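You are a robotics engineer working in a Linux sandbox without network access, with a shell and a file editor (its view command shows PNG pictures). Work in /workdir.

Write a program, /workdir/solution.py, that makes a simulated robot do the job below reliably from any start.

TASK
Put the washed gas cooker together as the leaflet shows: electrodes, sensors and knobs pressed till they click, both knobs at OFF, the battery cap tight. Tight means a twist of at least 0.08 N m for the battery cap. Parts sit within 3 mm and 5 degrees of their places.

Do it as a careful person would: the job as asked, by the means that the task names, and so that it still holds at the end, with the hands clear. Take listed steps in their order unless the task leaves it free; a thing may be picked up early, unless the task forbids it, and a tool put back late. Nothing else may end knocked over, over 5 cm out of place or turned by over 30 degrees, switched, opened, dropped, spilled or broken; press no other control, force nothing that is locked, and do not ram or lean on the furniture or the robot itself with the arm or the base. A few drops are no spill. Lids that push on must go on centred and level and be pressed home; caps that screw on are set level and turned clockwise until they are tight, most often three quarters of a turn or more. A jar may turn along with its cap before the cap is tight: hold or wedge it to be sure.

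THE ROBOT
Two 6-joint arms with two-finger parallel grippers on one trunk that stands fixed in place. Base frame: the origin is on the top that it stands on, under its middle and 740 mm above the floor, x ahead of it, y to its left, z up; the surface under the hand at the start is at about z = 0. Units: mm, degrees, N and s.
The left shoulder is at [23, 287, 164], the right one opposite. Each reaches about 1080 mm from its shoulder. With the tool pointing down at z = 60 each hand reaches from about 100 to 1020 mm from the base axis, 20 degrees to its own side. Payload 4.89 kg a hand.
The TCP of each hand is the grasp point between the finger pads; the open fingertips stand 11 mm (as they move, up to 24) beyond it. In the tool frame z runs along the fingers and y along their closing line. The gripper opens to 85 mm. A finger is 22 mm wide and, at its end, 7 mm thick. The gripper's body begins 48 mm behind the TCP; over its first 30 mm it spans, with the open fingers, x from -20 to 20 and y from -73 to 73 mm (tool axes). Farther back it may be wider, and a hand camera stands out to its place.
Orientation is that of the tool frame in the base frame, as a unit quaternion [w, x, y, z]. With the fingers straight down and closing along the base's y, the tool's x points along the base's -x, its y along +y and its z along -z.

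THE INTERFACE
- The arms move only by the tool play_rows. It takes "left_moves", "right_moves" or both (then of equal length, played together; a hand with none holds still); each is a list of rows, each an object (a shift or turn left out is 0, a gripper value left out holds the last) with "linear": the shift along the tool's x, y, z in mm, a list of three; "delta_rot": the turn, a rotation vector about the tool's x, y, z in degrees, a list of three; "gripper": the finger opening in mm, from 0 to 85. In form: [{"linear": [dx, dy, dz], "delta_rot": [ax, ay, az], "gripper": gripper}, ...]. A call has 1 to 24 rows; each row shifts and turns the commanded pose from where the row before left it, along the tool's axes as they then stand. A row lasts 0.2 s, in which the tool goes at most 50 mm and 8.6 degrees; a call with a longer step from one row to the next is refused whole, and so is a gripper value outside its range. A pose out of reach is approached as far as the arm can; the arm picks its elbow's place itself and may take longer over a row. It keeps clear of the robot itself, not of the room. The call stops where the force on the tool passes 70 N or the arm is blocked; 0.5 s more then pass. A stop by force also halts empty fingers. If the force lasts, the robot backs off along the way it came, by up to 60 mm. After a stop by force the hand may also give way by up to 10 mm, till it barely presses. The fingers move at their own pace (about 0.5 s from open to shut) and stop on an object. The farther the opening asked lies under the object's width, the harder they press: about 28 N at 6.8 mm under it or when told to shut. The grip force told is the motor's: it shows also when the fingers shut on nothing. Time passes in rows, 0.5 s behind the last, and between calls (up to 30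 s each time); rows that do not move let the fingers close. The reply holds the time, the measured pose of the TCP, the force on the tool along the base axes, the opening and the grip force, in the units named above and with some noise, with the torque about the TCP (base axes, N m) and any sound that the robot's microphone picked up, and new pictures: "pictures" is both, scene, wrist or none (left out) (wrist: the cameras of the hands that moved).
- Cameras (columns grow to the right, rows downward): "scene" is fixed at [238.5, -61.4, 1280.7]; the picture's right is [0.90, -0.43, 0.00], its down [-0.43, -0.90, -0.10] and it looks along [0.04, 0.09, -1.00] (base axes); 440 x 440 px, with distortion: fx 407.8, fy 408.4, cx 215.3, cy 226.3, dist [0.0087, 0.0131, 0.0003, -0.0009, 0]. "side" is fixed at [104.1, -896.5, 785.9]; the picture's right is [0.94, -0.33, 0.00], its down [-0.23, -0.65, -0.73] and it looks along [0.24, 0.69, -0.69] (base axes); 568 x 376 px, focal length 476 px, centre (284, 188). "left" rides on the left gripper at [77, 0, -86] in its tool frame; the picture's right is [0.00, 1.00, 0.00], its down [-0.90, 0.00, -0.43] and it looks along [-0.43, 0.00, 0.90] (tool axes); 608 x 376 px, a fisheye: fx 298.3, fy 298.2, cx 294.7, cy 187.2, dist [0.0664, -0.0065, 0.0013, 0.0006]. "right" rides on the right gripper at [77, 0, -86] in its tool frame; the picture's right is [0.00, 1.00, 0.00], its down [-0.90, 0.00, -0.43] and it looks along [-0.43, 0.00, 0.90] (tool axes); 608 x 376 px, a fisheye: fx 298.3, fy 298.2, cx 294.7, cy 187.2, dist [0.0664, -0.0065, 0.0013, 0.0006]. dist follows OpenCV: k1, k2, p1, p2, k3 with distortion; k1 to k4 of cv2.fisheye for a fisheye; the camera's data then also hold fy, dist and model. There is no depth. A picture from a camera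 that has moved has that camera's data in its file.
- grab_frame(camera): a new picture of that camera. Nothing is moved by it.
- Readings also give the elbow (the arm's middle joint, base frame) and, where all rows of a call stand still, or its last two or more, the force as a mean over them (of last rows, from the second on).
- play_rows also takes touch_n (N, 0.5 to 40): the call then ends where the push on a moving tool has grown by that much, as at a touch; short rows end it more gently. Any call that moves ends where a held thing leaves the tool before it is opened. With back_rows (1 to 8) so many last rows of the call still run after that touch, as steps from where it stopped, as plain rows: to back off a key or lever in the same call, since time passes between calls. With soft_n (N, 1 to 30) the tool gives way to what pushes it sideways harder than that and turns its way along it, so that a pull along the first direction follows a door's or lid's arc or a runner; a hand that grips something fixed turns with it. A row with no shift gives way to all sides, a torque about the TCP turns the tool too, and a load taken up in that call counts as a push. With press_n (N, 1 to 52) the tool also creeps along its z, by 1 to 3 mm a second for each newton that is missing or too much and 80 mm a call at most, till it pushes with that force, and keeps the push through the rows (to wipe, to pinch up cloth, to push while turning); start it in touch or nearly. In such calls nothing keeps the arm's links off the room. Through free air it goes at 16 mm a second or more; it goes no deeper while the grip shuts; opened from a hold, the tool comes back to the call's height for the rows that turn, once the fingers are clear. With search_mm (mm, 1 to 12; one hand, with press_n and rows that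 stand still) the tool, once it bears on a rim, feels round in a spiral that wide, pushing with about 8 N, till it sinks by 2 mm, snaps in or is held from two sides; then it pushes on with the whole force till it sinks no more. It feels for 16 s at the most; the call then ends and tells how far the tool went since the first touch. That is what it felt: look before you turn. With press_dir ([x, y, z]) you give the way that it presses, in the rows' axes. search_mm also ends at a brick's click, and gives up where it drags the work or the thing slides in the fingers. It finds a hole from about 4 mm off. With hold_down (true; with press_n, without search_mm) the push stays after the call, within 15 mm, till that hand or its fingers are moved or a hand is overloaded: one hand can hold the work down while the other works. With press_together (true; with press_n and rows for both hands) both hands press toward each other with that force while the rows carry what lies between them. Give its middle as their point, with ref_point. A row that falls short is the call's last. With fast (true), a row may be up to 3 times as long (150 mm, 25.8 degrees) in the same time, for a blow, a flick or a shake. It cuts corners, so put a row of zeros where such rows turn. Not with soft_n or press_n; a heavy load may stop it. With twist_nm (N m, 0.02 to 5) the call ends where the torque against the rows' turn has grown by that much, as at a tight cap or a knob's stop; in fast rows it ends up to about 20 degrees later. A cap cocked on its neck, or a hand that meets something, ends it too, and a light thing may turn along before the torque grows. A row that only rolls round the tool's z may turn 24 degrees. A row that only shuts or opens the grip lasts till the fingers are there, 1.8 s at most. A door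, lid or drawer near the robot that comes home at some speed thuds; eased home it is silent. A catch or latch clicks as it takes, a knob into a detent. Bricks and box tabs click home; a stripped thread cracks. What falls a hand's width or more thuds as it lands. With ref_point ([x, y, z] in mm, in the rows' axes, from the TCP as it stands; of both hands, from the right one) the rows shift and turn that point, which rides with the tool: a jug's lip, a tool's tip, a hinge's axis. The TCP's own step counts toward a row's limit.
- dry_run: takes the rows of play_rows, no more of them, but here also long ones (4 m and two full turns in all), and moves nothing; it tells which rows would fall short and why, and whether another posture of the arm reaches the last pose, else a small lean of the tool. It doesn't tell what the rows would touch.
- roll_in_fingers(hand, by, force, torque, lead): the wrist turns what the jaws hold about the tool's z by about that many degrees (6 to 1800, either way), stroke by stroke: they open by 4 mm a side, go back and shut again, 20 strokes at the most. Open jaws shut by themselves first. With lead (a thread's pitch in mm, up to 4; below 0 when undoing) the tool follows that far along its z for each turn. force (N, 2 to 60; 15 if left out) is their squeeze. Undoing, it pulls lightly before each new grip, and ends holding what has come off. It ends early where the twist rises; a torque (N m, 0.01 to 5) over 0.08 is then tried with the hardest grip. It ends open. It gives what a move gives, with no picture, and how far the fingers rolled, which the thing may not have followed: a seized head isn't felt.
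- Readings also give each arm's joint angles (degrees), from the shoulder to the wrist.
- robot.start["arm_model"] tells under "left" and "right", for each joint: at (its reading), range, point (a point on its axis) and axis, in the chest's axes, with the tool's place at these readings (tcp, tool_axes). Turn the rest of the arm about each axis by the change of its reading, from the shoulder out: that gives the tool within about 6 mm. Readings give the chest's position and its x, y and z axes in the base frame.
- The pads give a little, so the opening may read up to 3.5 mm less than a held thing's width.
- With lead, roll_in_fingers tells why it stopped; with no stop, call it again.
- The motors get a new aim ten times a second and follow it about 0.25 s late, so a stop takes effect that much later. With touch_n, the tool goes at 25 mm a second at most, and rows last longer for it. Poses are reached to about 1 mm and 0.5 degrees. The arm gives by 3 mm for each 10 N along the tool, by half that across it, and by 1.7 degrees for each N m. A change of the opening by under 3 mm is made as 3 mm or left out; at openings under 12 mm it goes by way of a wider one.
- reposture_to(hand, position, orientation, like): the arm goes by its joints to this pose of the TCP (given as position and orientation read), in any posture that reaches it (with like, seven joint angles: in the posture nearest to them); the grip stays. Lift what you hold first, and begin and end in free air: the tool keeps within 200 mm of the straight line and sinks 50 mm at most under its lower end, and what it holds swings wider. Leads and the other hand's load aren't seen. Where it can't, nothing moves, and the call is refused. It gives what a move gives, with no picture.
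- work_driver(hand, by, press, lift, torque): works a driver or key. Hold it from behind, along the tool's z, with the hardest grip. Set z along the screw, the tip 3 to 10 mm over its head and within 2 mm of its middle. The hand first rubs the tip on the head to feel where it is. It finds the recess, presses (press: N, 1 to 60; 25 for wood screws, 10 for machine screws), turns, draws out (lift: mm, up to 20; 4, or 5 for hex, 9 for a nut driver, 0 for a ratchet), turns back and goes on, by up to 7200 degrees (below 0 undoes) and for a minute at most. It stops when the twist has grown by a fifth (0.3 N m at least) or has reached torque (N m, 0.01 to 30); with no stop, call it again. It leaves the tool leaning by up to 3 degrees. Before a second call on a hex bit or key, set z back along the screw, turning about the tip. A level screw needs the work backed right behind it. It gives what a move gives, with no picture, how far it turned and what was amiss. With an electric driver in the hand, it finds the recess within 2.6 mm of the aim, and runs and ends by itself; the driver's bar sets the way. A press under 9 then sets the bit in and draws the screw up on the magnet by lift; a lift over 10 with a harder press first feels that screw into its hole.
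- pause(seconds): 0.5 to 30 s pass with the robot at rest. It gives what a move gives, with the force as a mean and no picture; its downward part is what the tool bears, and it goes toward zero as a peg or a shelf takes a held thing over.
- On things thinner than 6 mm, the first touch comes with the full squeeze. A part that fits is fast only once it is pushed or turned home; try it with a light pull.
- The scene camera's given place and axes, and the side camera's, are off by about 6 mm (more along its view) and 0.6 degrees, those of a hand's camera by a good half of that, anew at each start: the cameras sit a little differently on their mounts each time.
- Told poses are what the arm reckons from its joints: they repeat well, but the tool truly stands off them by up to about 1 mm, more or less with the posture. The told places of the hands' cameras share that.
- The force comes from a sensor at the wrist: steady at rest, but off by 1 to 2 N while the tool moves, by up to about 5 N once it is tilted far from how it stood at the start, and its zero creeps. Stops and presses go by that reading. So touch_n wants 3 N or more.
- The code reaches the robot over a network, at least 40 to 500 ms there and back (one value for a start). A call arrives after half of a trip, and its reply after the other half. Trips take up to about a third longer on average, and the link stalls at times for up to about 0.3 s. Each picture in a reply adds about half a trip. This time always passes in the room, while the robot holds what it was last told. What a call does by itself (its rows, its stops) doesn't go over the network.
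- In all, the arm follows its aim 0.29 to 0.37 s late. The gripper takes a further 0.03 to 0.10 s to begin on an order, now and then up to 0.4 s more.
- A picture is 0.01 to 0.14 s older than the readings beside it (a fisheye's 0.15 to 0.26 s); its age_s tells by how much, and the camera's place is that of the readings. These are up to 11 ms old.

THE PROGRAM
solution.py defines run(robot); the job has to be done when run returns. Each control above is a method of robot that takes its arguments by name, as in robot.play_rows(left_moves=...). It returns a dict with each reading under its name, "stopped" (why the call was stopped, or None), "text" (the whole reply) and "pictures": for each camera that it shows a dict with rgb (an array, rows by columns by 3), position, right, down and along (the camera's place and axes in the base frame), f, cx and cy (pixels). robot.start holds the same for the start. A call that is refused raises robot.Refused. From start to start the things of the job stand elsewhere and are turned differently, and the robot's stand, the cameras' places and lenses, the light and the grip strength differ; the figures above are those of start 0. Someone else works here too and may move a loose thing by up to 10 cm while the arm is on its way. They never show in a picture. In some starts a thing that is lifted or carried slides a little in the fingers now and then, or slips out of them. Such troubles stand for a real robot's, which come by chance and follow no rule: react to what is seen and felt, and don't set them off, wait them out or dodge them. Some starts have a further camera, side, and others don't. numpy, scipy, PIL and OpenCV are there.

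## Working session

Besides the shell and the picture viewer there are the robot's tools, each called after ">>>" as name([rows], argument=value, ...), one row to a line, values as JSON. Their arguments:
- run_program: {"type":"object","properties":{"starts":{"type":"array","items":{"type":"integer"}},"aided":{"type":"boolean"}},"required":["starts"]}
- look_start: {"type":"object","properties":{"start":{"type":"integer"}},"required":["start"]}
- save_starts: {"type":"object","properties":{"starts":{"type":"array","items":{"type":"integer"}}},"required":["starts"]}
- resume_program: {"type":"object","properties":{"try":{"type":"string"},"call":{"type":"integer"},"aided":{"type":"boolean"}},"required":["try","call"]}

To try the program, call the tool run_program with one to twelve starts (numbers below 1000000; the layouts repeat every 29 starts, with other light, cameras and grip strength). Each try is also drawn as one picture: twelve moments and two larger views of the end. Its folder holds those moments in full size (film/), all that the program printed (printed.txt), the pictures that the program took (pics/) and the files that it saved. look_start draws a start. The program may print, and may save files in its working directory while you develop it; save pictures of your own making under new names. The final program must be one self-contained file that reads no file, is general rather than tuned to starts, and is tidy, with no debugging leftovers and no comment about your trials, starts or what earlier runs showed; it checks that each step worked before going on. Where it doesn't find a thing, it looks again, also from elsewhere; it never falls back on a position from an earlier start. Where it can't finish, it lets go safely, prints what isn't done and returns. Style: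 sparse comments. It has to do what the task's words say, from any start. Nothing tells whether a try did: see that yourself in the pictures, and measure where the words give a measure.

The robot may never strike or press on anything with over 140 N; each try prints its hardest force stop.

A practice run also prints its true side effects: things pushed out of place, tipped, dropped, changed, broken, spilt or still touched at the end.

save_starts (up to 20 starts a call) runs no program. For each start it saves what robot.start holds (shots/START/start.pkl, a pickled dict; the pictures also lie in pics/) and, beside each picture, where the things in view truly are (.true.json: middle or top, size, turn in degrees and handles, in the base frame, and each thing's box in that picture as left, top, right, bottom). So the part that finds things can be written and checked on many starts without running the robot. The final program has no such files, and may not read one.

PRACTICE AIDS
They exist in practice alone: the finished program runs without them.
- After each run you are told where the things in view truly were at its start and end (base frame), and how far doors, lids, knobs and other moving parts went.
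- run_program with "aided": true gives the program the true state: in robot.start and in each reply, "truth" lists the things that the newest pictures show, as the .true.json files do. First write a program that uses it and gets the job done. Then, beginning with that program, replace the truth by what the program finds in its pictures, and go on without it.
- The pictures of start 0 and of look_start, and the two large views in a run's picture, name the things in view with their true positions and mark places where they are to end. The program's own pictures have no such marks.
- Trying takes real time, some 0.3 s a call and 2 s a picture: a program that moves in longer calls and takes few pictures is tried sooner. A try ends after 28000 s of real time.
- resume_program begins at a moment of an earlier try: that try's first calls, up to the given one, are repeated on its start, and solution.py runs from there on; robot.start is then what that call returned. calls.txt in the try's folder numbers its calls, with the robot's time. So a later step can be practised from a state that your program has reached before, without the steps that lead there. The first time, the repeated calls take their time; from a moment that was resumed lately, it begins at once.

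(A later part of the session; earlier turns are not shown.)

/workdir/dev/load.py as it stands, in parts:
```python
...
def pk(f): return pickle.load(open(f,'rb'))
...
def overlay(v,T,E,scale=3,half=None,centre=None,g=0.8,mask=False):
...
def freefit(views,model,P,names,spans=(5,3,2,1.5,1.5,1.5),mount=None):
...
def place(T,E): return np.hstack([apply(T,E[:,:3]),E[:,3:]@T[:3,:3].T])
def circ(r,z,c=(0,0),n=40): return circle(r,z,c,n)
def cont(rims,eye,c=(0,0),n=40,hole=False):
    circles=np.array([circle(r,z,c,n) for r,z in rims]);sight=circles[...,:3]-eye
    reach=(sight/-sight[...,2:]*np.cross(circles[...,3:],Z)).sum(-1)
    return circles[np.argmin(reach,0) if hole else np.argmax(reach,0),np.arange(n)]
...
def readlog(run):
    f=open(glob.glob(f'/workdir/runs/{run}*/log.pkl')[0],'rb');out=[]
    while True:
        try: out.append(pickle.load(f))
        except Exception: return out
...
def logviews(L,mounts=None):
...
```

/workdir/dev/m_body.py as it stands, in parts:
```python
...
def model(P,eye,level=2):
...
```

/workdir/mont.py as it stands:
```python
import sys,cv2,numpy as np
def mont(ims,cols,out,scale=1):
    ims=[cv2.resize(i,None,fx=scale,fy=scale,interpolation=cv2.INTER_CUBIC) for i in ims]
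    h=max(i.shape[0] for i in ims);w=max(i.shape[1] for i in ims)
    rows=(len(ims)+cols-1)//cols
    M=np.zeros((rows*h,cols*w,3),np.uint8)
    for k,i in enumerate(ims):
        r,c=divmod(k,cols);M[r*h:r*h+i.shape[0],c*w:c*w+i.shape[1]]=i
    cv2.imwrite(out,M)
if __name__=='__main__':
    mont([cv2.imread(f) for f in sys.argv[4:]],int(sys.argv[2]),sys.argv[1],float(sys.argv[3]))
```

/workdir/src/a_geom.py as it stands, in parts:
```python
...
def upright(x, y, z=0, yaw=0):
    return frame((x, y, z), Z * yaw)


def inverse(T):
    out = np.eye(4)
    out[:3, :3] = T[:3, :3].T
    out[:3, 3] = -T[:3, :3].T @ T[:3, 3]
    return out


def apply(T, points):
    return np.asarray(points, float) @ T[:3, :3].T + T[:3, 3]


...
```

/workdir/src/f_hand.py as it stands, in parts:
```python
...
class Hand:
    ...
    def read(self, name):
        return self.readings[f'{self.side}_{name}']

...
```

View /workdir/v/a.png

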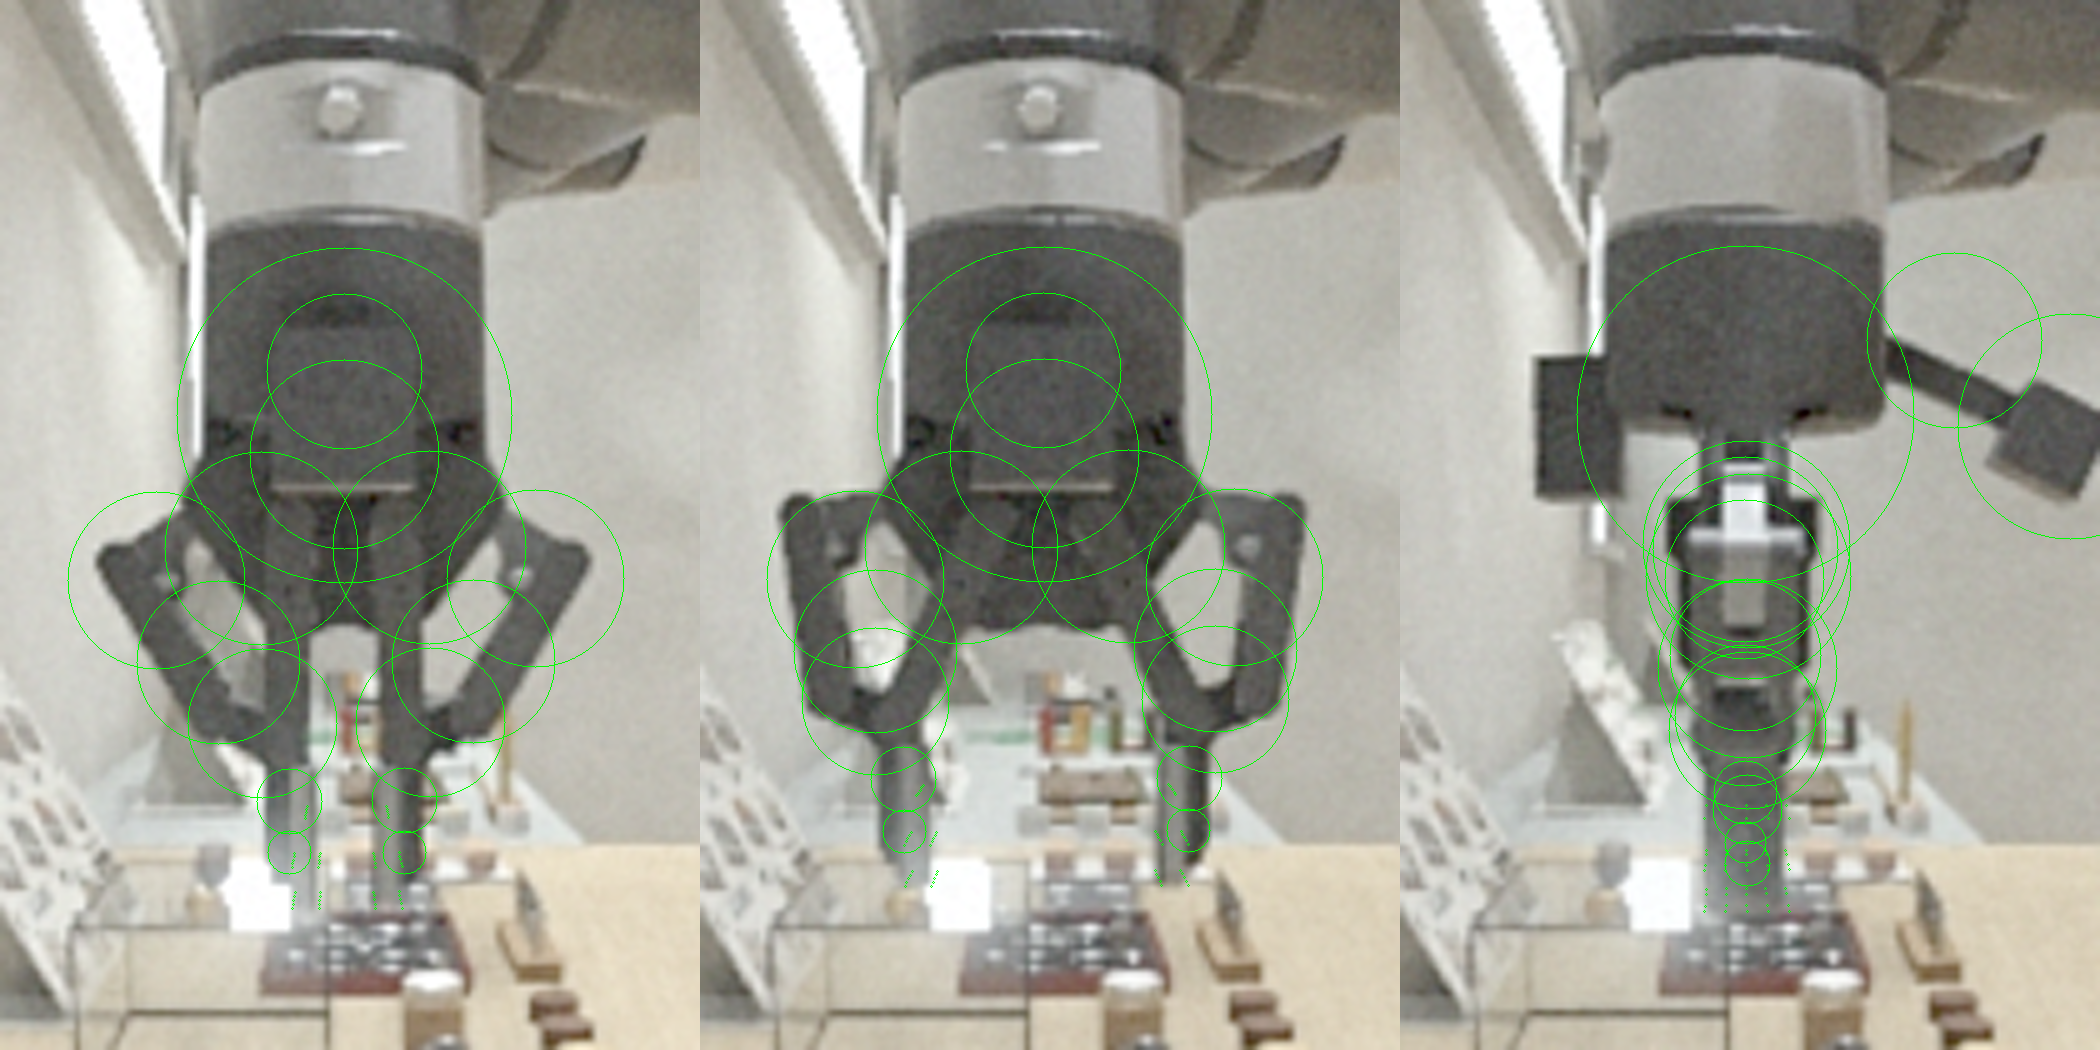

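View /workdir/v/b.png

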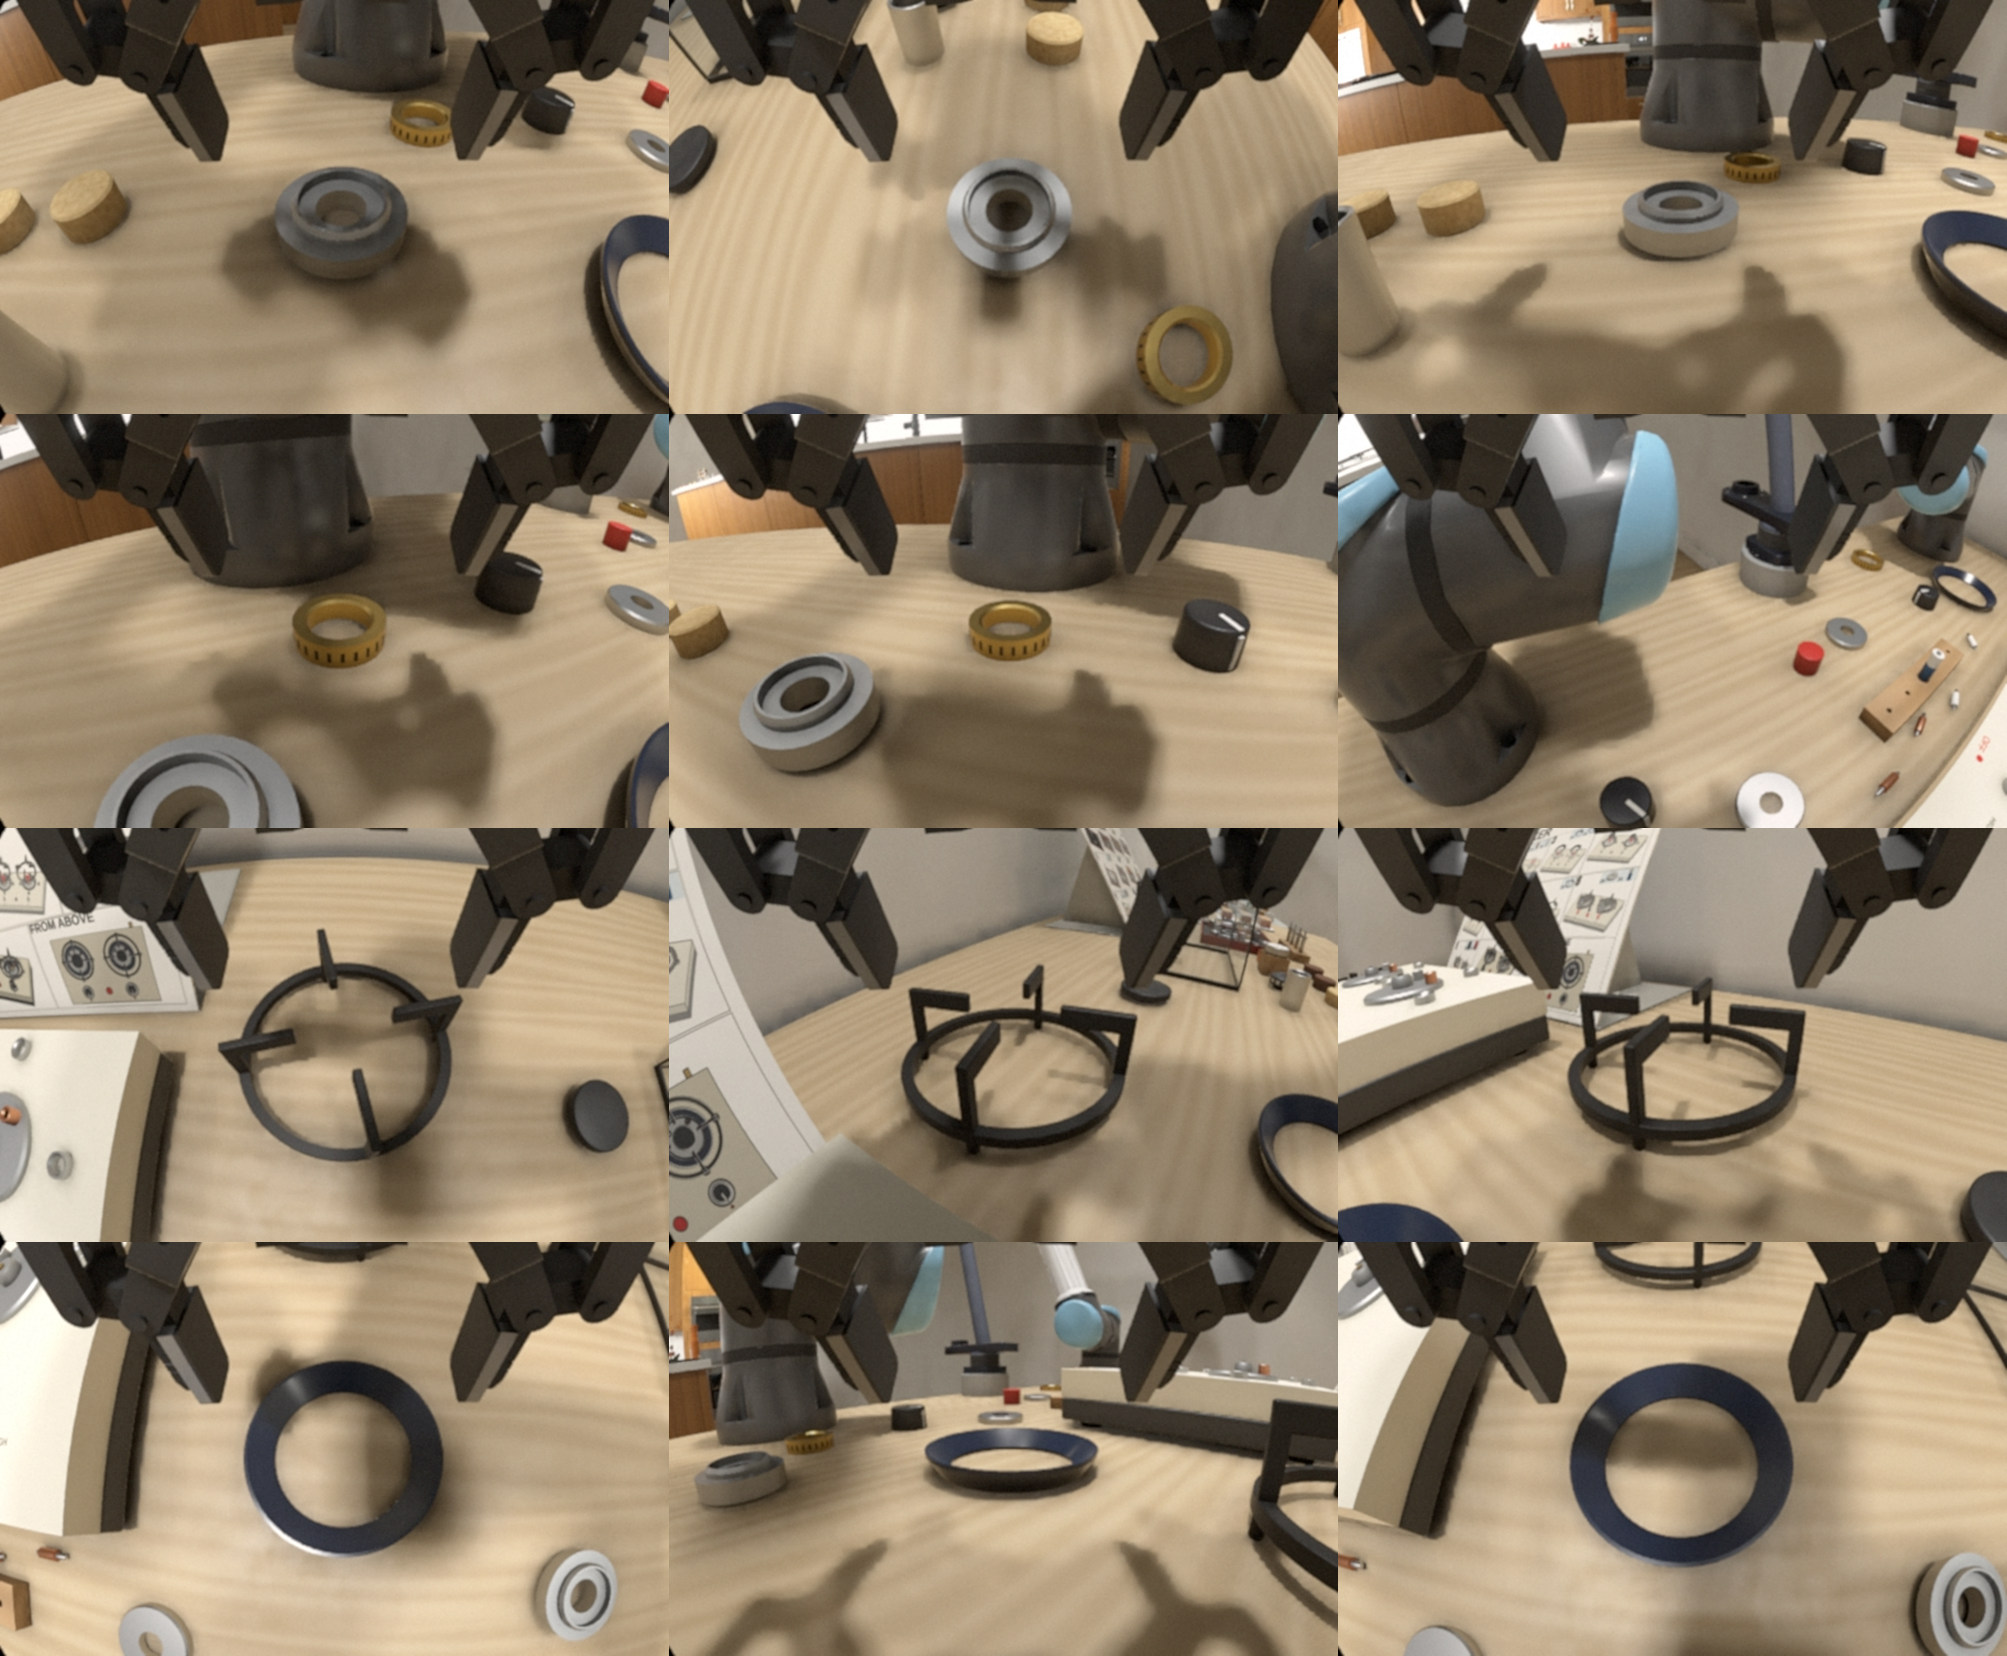

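View /workdir/v/c.png

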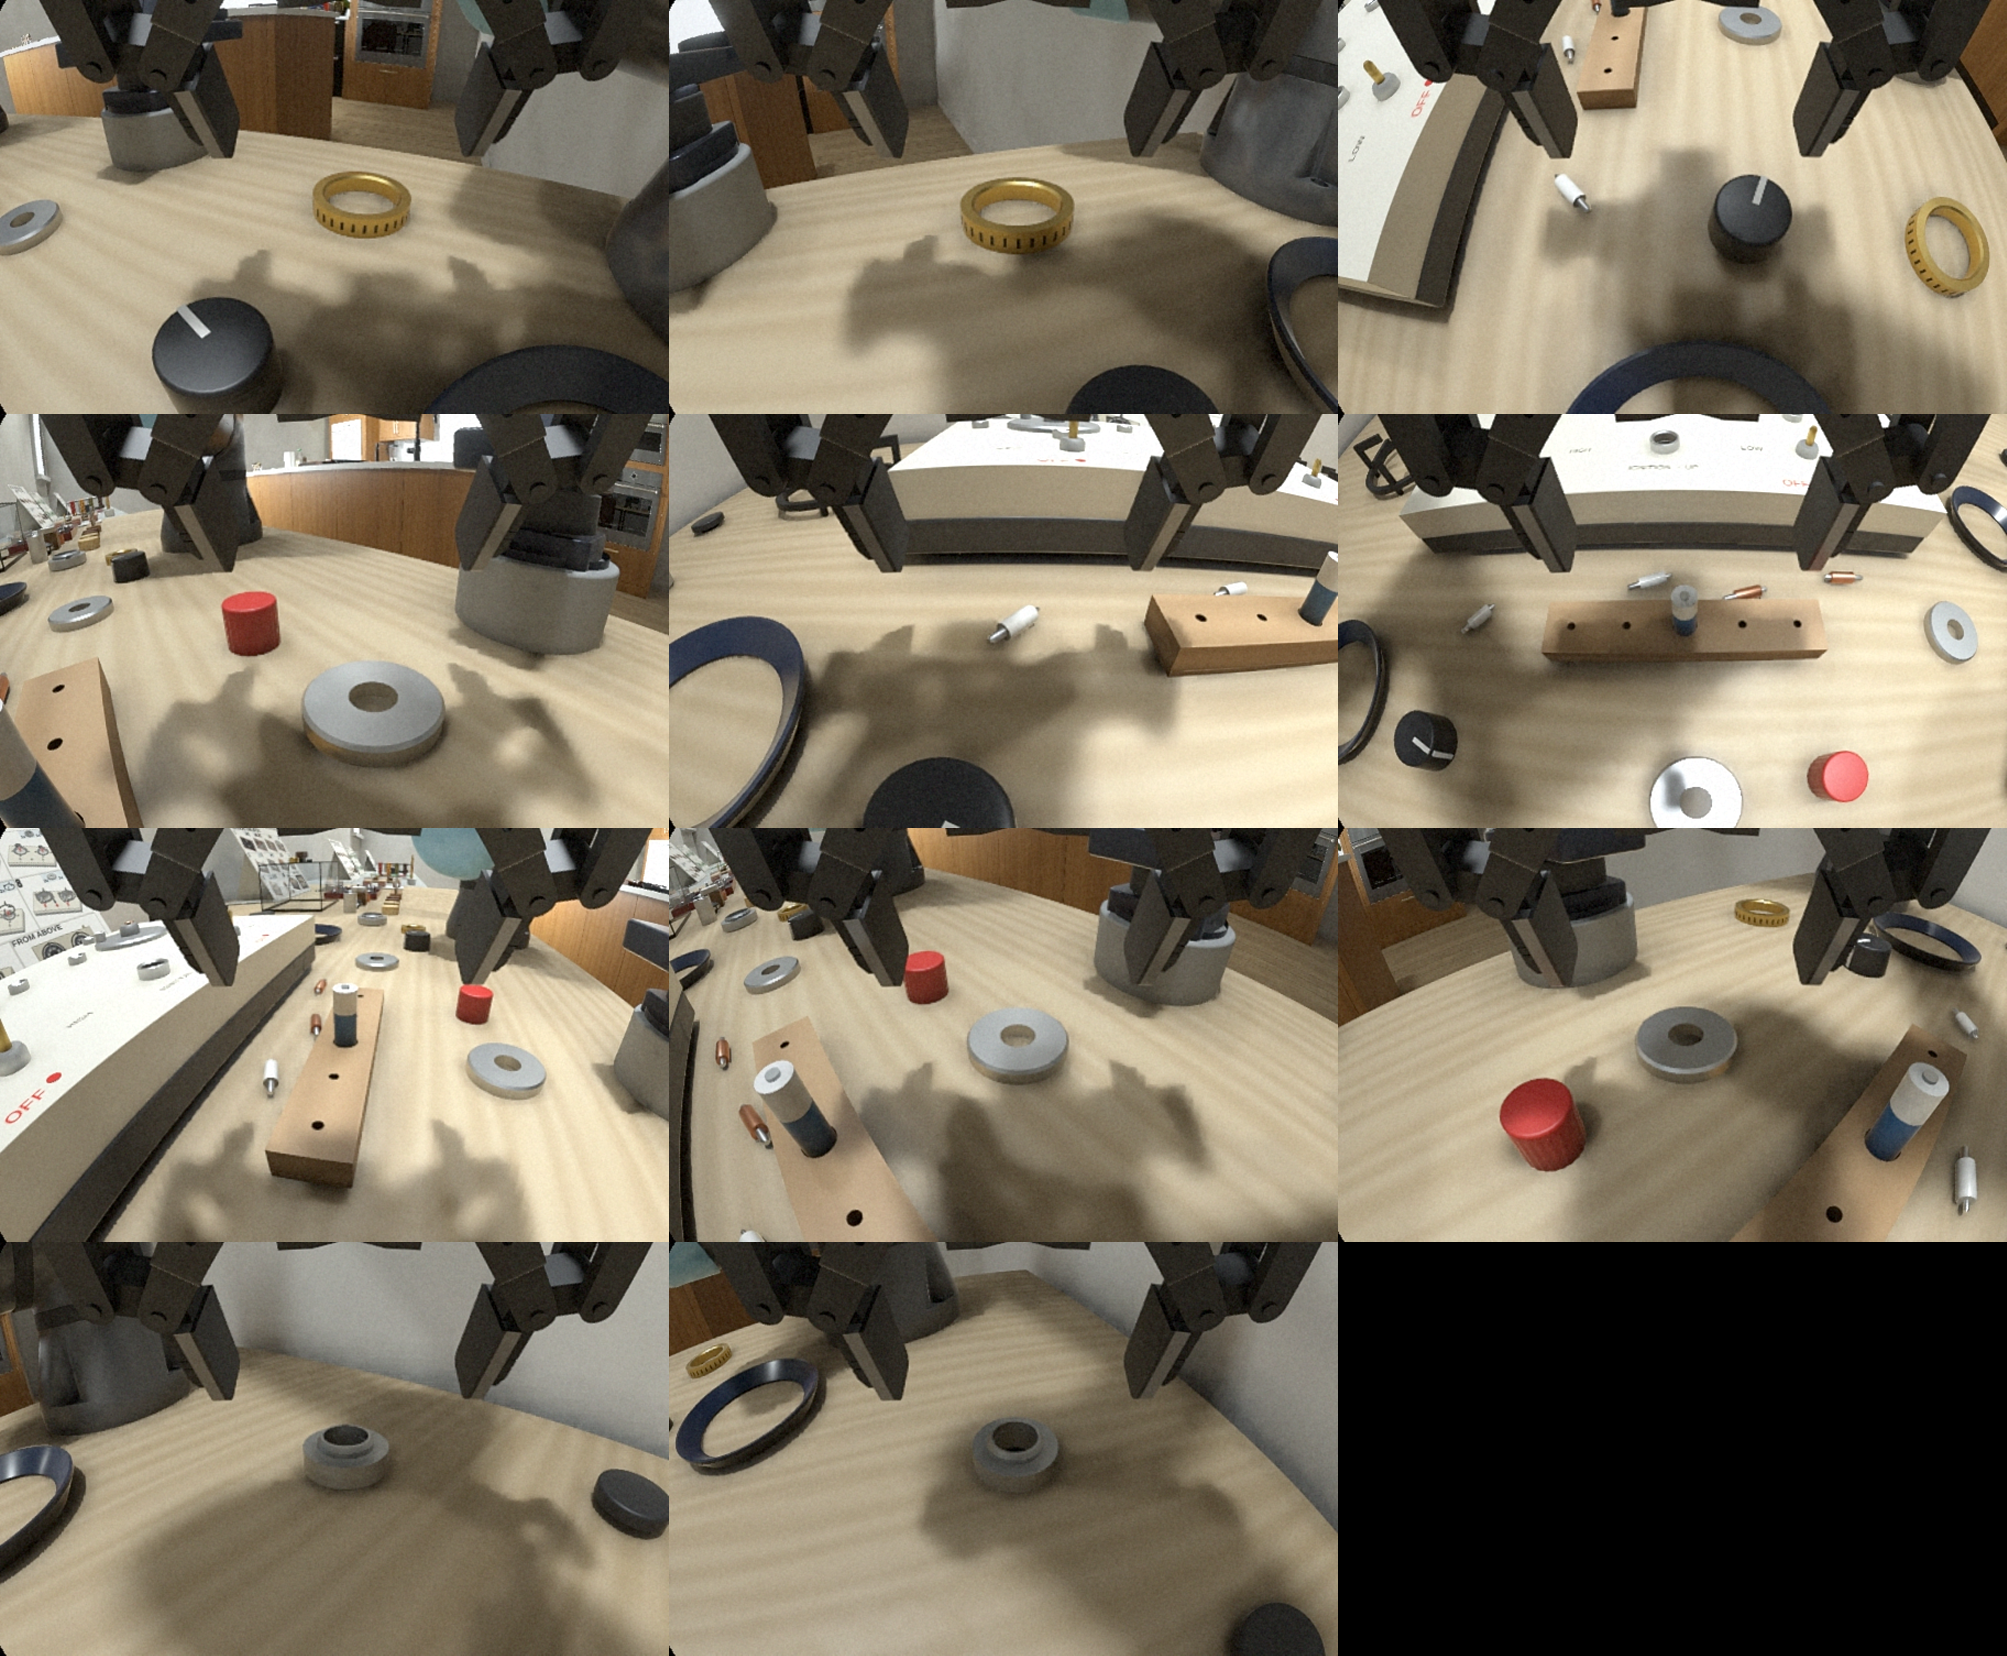

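```bash
cd /workdir && cat dev/m_body.py; python3 -c "
import pickle;print({k:round(float(v),2) for k,v in pickle.load(open('dev/body.pkl','rb')).items()})"; python3 -c "
import json,glob
for f in glob.glob('shots/0/*.true.json')[:1]+glob.glob('shots/0/pics/*scene*.true.json'): print(f,open(f).read()[:1500])"
```

```text
exec(open('/workdir/dev/load.py').read())
A=pk('runs/003_start0/log.pkl');B=pk('runs/004_start0/log.pkl')
V=[oldview(l) for l in A[12:21]+B[20:]]
P=dict(x=446,y=11,yaw=-1,H=60,hx=130,hy=210,bx=40,by=105,dl=47,ds=39.5,dh=4,rx=-116,rr=3,cr=74,cR=8,ch=7,sl=39,ss=31.5,sh=14,sr=5.5,shole=2.5,shh=12,pr=10.5,ph=15,pr2=8,ph2=18,tx=-80,tr=10,th=7,tri=7.5,kr=8.5,kh=6,kr2=6.5,kh2=8,kx=-80)
for i in range(6):P['m%d'%i]=0
def model(P,eye,level=2):
    T=upright(P['x'],P['y'],P['H'],P['yaw']);e=apply(inverse(T),eye);hx,hy=P['hx'],P['hy']
    E=[seg((hx,-hy,0),(hx,hy,0),60),seg((-hx,-hy,0),(-hx,hy,0),60),seg((-hx,hy,0),(hx,hy,0),40),seg((-hx,-hy,0),(hx,-hy,0),40)]
    for s,d,sr in((1,P['dl'],P['sl']),(-1,P['ds'],P['ss'])):
        c=np.array([P['bx'],s*P['by']])
        E+=[cont([(d,0),(d,P['dh'])],e,c,80),circ(P['rr'],0,(P['rx'],c[1]),20)]
        if level>1:
            E+=[cont([(P['cR'],0),(P['cR'],P['ch'])],e,c+u[:2]*P['cr'],24) for u in compass([0,90,180,270])]
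            for u in compass([45,-45]):
                E+=[circ(P['sr'],P['sh'],c+u[:2]*sr,24),circ(P['shole'],P['shh'],c+u[:2]*sr,16)]
            E+=[circ(P['pr2'],P['ph2'],c,30),cont([(P['pr'],P['dh']),(P['pr'],P['ph'])],e,c,30),cont([(P['kr'],0),(P['kr'],P['kh'])],e,(P['kx'],c[1]),30)]
    if level>1:E+=[cont([(P['tr'],0),(P['tr'],P['th'])],e,(P['tx'],0),30),circ(P['tri'],P['th']-1.5,(P['tx'],0),30)]
    return place(T,np.vstack(E))
M=['m%d'%i for i in range(6)]
freefit(V,lambda P,e:model(P,e,1),P,['x','y','yaw']+M,(10,8,6,4,3),'m')
freefit(V,lambda P,e:model(P,e,1),P,['x','y','yaw','H','hx','hy','bx','by','dl','ds','dh','rx','rr']+M,(4,3,2,2),'m')
freefit(V,model,P,[k for k in P if k not in ['x','y','yaw','H','hx','hy','bx','by','dl','ds','dh','rx','rr']+M],(4,3,2,2,1.5),'m')
freefit(V,model,P,list(P),(2,2,1.5,1.5),'m')
pickle.dump(P,open('dev/body.pkl','wb'))
T=upright(P['x'],P['y'],P['H'],P['yaw'])
mont([overlay(V[i],np.eye(4),model(P,V[i].eye),3,(105,75),apply(T,c)) for i,c in ((9,(45,105,0)),(10,(45,105,10)),(12,(45,105,10)),(17,(45,-105,10)),(20,(-80,-105,10)),(24,(-80,0,0)))]+[overlay(V[i],np.eye(4),model(P,V[i].eye),1,mask=True) for i in (2,5,7)],3,'v/a.png')
{'x': 447.38, 'y': 11.05, 'yaw': -0.97, 'H': 61.47, 'hx': 129.93, 'hy': 209.69, 'bx': 40.11, 'by': 102.96, 'dl': 45.84, 'ds': 38.82, 'dh': 4.86, 'rx': -116.35, 'rr': 3.01, 'cr': 71.93, 'cR': 8.23, 'ch': 6.65, 'sl': 38.47, 'ss': 31.42, 'sh': 15.51, 'sr': 5.79, 'shole': 2.49, 'shh': 14.62, 'pr': 10.02, 'ph': 15.05, 'pr2': 8.43, 'ph2': 16.93, 'tx': -82.93, 'tr': 10.0, 'th': 8.1, 'tri': 7.68, 'kr': 8.36, 'kh': 5.99, 'kr2': 6.5, 'kh2': 8.0, 'kx': -82.9, 'm0': 1.46, 'm1': 0.74, 'm2': -0.1, 'm3': -0.3, 'm4': 0.1, 'm5': 0.31}
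shots/0/pics/000_scene.true.json {"time_s": 0.0, "things": [{"name": "gas cooker body", "centre": [455.0, 11.0, 43.0], "size": [420.0, 278.0, 85.0], "yaw": -91.0, "tilt": 0, "foot_top_z": [0.0, 85.0], "box": [203, 134, 342, 298]}, {"name": "large spill ring", "centre": [190.0, 294.0, 8.0], "size": [127.0, 127.0, 15.0], "yaw": 101.0, "tilt": 0, "foot_top_z": [0.0, 15.0], "box": [135, 150, 176, 190]}, {"name": "large burner head", "centre": [272.0, -484.0, 10.0], "size": [59.0, 59.0, 20.0], "yaw": 13.0, "tilt": 0, "foot_top_z": [0.0, 21.0], "box": [281, 381, 302, 402]}, {"name": "large flame ring", "centre": [40.0, 190.0, 6.0], "size": [59.0, 59.0, 12.0], "yaw": -7.0, "tilt": 0, "foot_top_z": [0.0, 12.0], "box": [116, 211, 136, 230]}, {"name": "large burner cap", "centre": [525.0, -531.0, 7.0], "size": [59.0, 59.0, 14.0], "yaw": -2.0, "tilt": 0, "foot_top_z": [0.0, 15.0], "box": [364, 358, 385, 379]}, {"name": "pan support", "centre": [500.0, 354.0, 30.0], "size": [153.0, 153.0, 59.0], "yaw": -168.0, "tilt": 0, "foot_top_z": [0.0, 59.0], "box": [213, 87, 261, 135]}, {"name": "knob bezel", "centre": [140.0, -5.0, 4.0], "size": [54.0, 52.0, 8.0], "yaw": -41.0, "tilt": 0, "foot_top_z": [0.0, 9.0], "box": [174, 256, 191, 273]}, {"name": "small spill ring", "centre": [362.0, -334.0, 8.0], "size": [112.0, 112.0, 15.0], "yaw": -120.0, "tilt": 0, "foot_top_z": [0.0, 15.0], "box": [277, 313, 315, 351]}, {"name": "small burner head", "centre": [307.0, 471.0, 10.0], "size": [44.0, 44.0, 20.0], "yaw": 83.0, "tilt": 0, "fo
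```

```bash
cd /workdir && cat > dev/m_parts.py <<'E'
exec(open('/workdir/dev/load.py').read())
src=open('dev/m_body.py').read();exec(src[src.index('def model'):src.index("M=['m")])
P=pk('dev/body.pkl');ML=np.array([P['m%d'%i] for i in range(6)]);M=['m%d'%i for i in range(6)]
L=readlog('007');V=logviews(L,{'left':ML,'right':np.zeros(6)})
for m in M:P[m]=0
freefit(V[2:5],lambda P,e:model(P,e,1),P,M,(10,8,6,4,3),'m');freefit(V[2:5],model,P,M+['x','y','yaw','H'],(3,2,2,1.5),'m')
MR=np.array([P[m] for m in M]);pickle.dump({'left':ML,'right':MR},open('dev/mounts0.pkl','wb'))
V=logviews(L,{'left':ML,'right':MR})
ims=[]
def part(name,idx,P,f,half=60,first=(8,5,3)):
    vs=[V[i] for i in idx]
    def mod(P,eye):
        T=upright(P['x'],P['y'],0,P.get('yaw',0));return place(T,np.vstack(f(P,apply(inverse(T),eye))))
    print(name);freefit(vs,mod,P,[k for k in ('x','y','yaw') if k in P],first);freefit(vs,mod,P,list(P),(3,2,2,1.5,1.5,1.5))
    for v in vs[:3]: ims.append(cv2.resize(overlay(v,np.eye(4),mod(P,v.eye),360/2/half*1.0,half),(360,360)))
part('lbh',[8,9,10,12],dict(x=272,y=-484,R=29.5,h=14,c=21,ci=18.5,H=20,hole=11,hh=14),lambda P,e:[cont([(P['R'],0),(P['R'],P['h'])],e),circ(P['R'],P['h']),circ(P['c'],P['H']),circ(P['ci'],P['H']),circ(P['hole'],P['hh'])],72)
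part('sbh',[29,30],dict(x=307,y=471,R=22,h=14,c=13.5,H=20,hole=11),lambda P,e:[cont([(P['R'],0),(P['R'],P['h'])],e),circ(P['R'],P['h']),circ(P['c'],P['H']),circ(P['hole'],P['H'])])
part('sfr',[11,12,8,9],dict(x=193,y=-415,R=22,h=12,r=14),lambda P,e:[cont([(P['R'],0),(P['R'],P['h'])],e),circ(P['r'],P['h'])])
part('lfr',[20,21,22],dict(x=40,y=190,R=29.5,h=12,r=22),lambda P,e:[cont([(P['R'],0),(P['R'],P['h'])],e),circ(P['r'],P['h'])])
part('kb',[27,28,23,25,26],dict(x=140,y=-5,R=26,h=7,r=9,H=8.5),lambda P,e:[cont([(P['R'],0),(P['R'],P['h'])],e),circ(P['r'],P['H'])])
part('knob',[22,25,20],dict(x=187,y=155,R=19,h=23),lambda P,e:[cont([(P['R'],0),(P['R'],P['h'])],e)],first=(20,12,8,5,3))
part('cap',[23,25,26,28],dict(x=145,y=-78,R=14,h=22),lambda P,e:[cont([(P['R'],0),(P['R'],P['h'])],e)],first=(20,12,8,5,3))
part('ssr',[17,18,19],dict(x=362,y=-334,R=56,h=12,H=15,r=40,b=45,hr=1),lambda P,e:[cont([(P['R'],P['h']),(P['R'],P['H']),(P['b'],0)],e,n=80),circ(P['r'],P['hr'],n=60)],120)
part('bat',[25,26,27,28],dict(x=244,y=0,R=7,H=52),lambda P,e:[circ(P['R'],P['H'],n=20)],72)
mont(ims,6,'v/a.png')
E
python3 dev/m_parts.py
```

```text
met 0.64 rms 0.49 m0=-1.87 m1=2.72 m2=4.13 m3=-0.35 m4=0.37 m5=0.26
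met 0.74 rms 0.25 m0=-2.21 m1=2.77 m2=4.24 m3=-0.25 m4=0.37 m5=0.15 x=446.43 y=10.19 yaw=-1.12 H=61.54
lbh
met 0.42 rms 0.6 x=272.16 y=-484.23
met 0.65 rms 0.27 x=272.61 y=-484.18 R=28.80 h=14.89 c=19.89 ci=18.19 H=20.54 hole=10.83 hh=15.01
sbh
met 0.63 rms 0.41 x=307.54 y=470.53
met 0.86 rms 0.16 x=307.70 y=470.47 R=21.97 h=14.29 c=11.28 H=19.89 hole=11.28
sfr
met 0.49 rms 0.53 x=193.83 y=-415.48
met 0.66 rms 0.2 x=193.06 y=-415.74 R=21.93 h=10.50 r=14.76
lfr
met 0.52 rms 0.62 x=43.03 y=190.09
met 0.87 rms 0.23 x=41.37 y=190.20 R=29.02 h=11.28 r=23.28
kb
met 0.75 rms 0.42 x=141.88 y=-5.18
met 0.88 rms 0.23 x=141.64 y=-5.43 R=26.62 h=6.62 r=8.98 H=8.11
knob
met 0.17 rms 0.61 x=189.85 y=155.45
met 0.16 rms 0.32 x=189.87 y=155.36 R=18.75 h=23.13
cap
met 0.61 rms 0.49 x=150.61 y=-86.67
met 0.95 rms 0.21 x=150.62 y=-86.71 R=14.15 h=23.85
ssr
met 0.84 rms 0.46 x=362.77 y=-334.50
met 0.89 rms 0.19 x=362.72 y=-334.49 R=55.85 h=13.73 H=14.49 r=40.25 b=46.64 hr=0.99
bat
met 0.58 rms 0.6 x=245.33 y=-0.45
met 0.91 rms 0.19 x=245.23 y=-0.12 R=7.01 H=52.64
```

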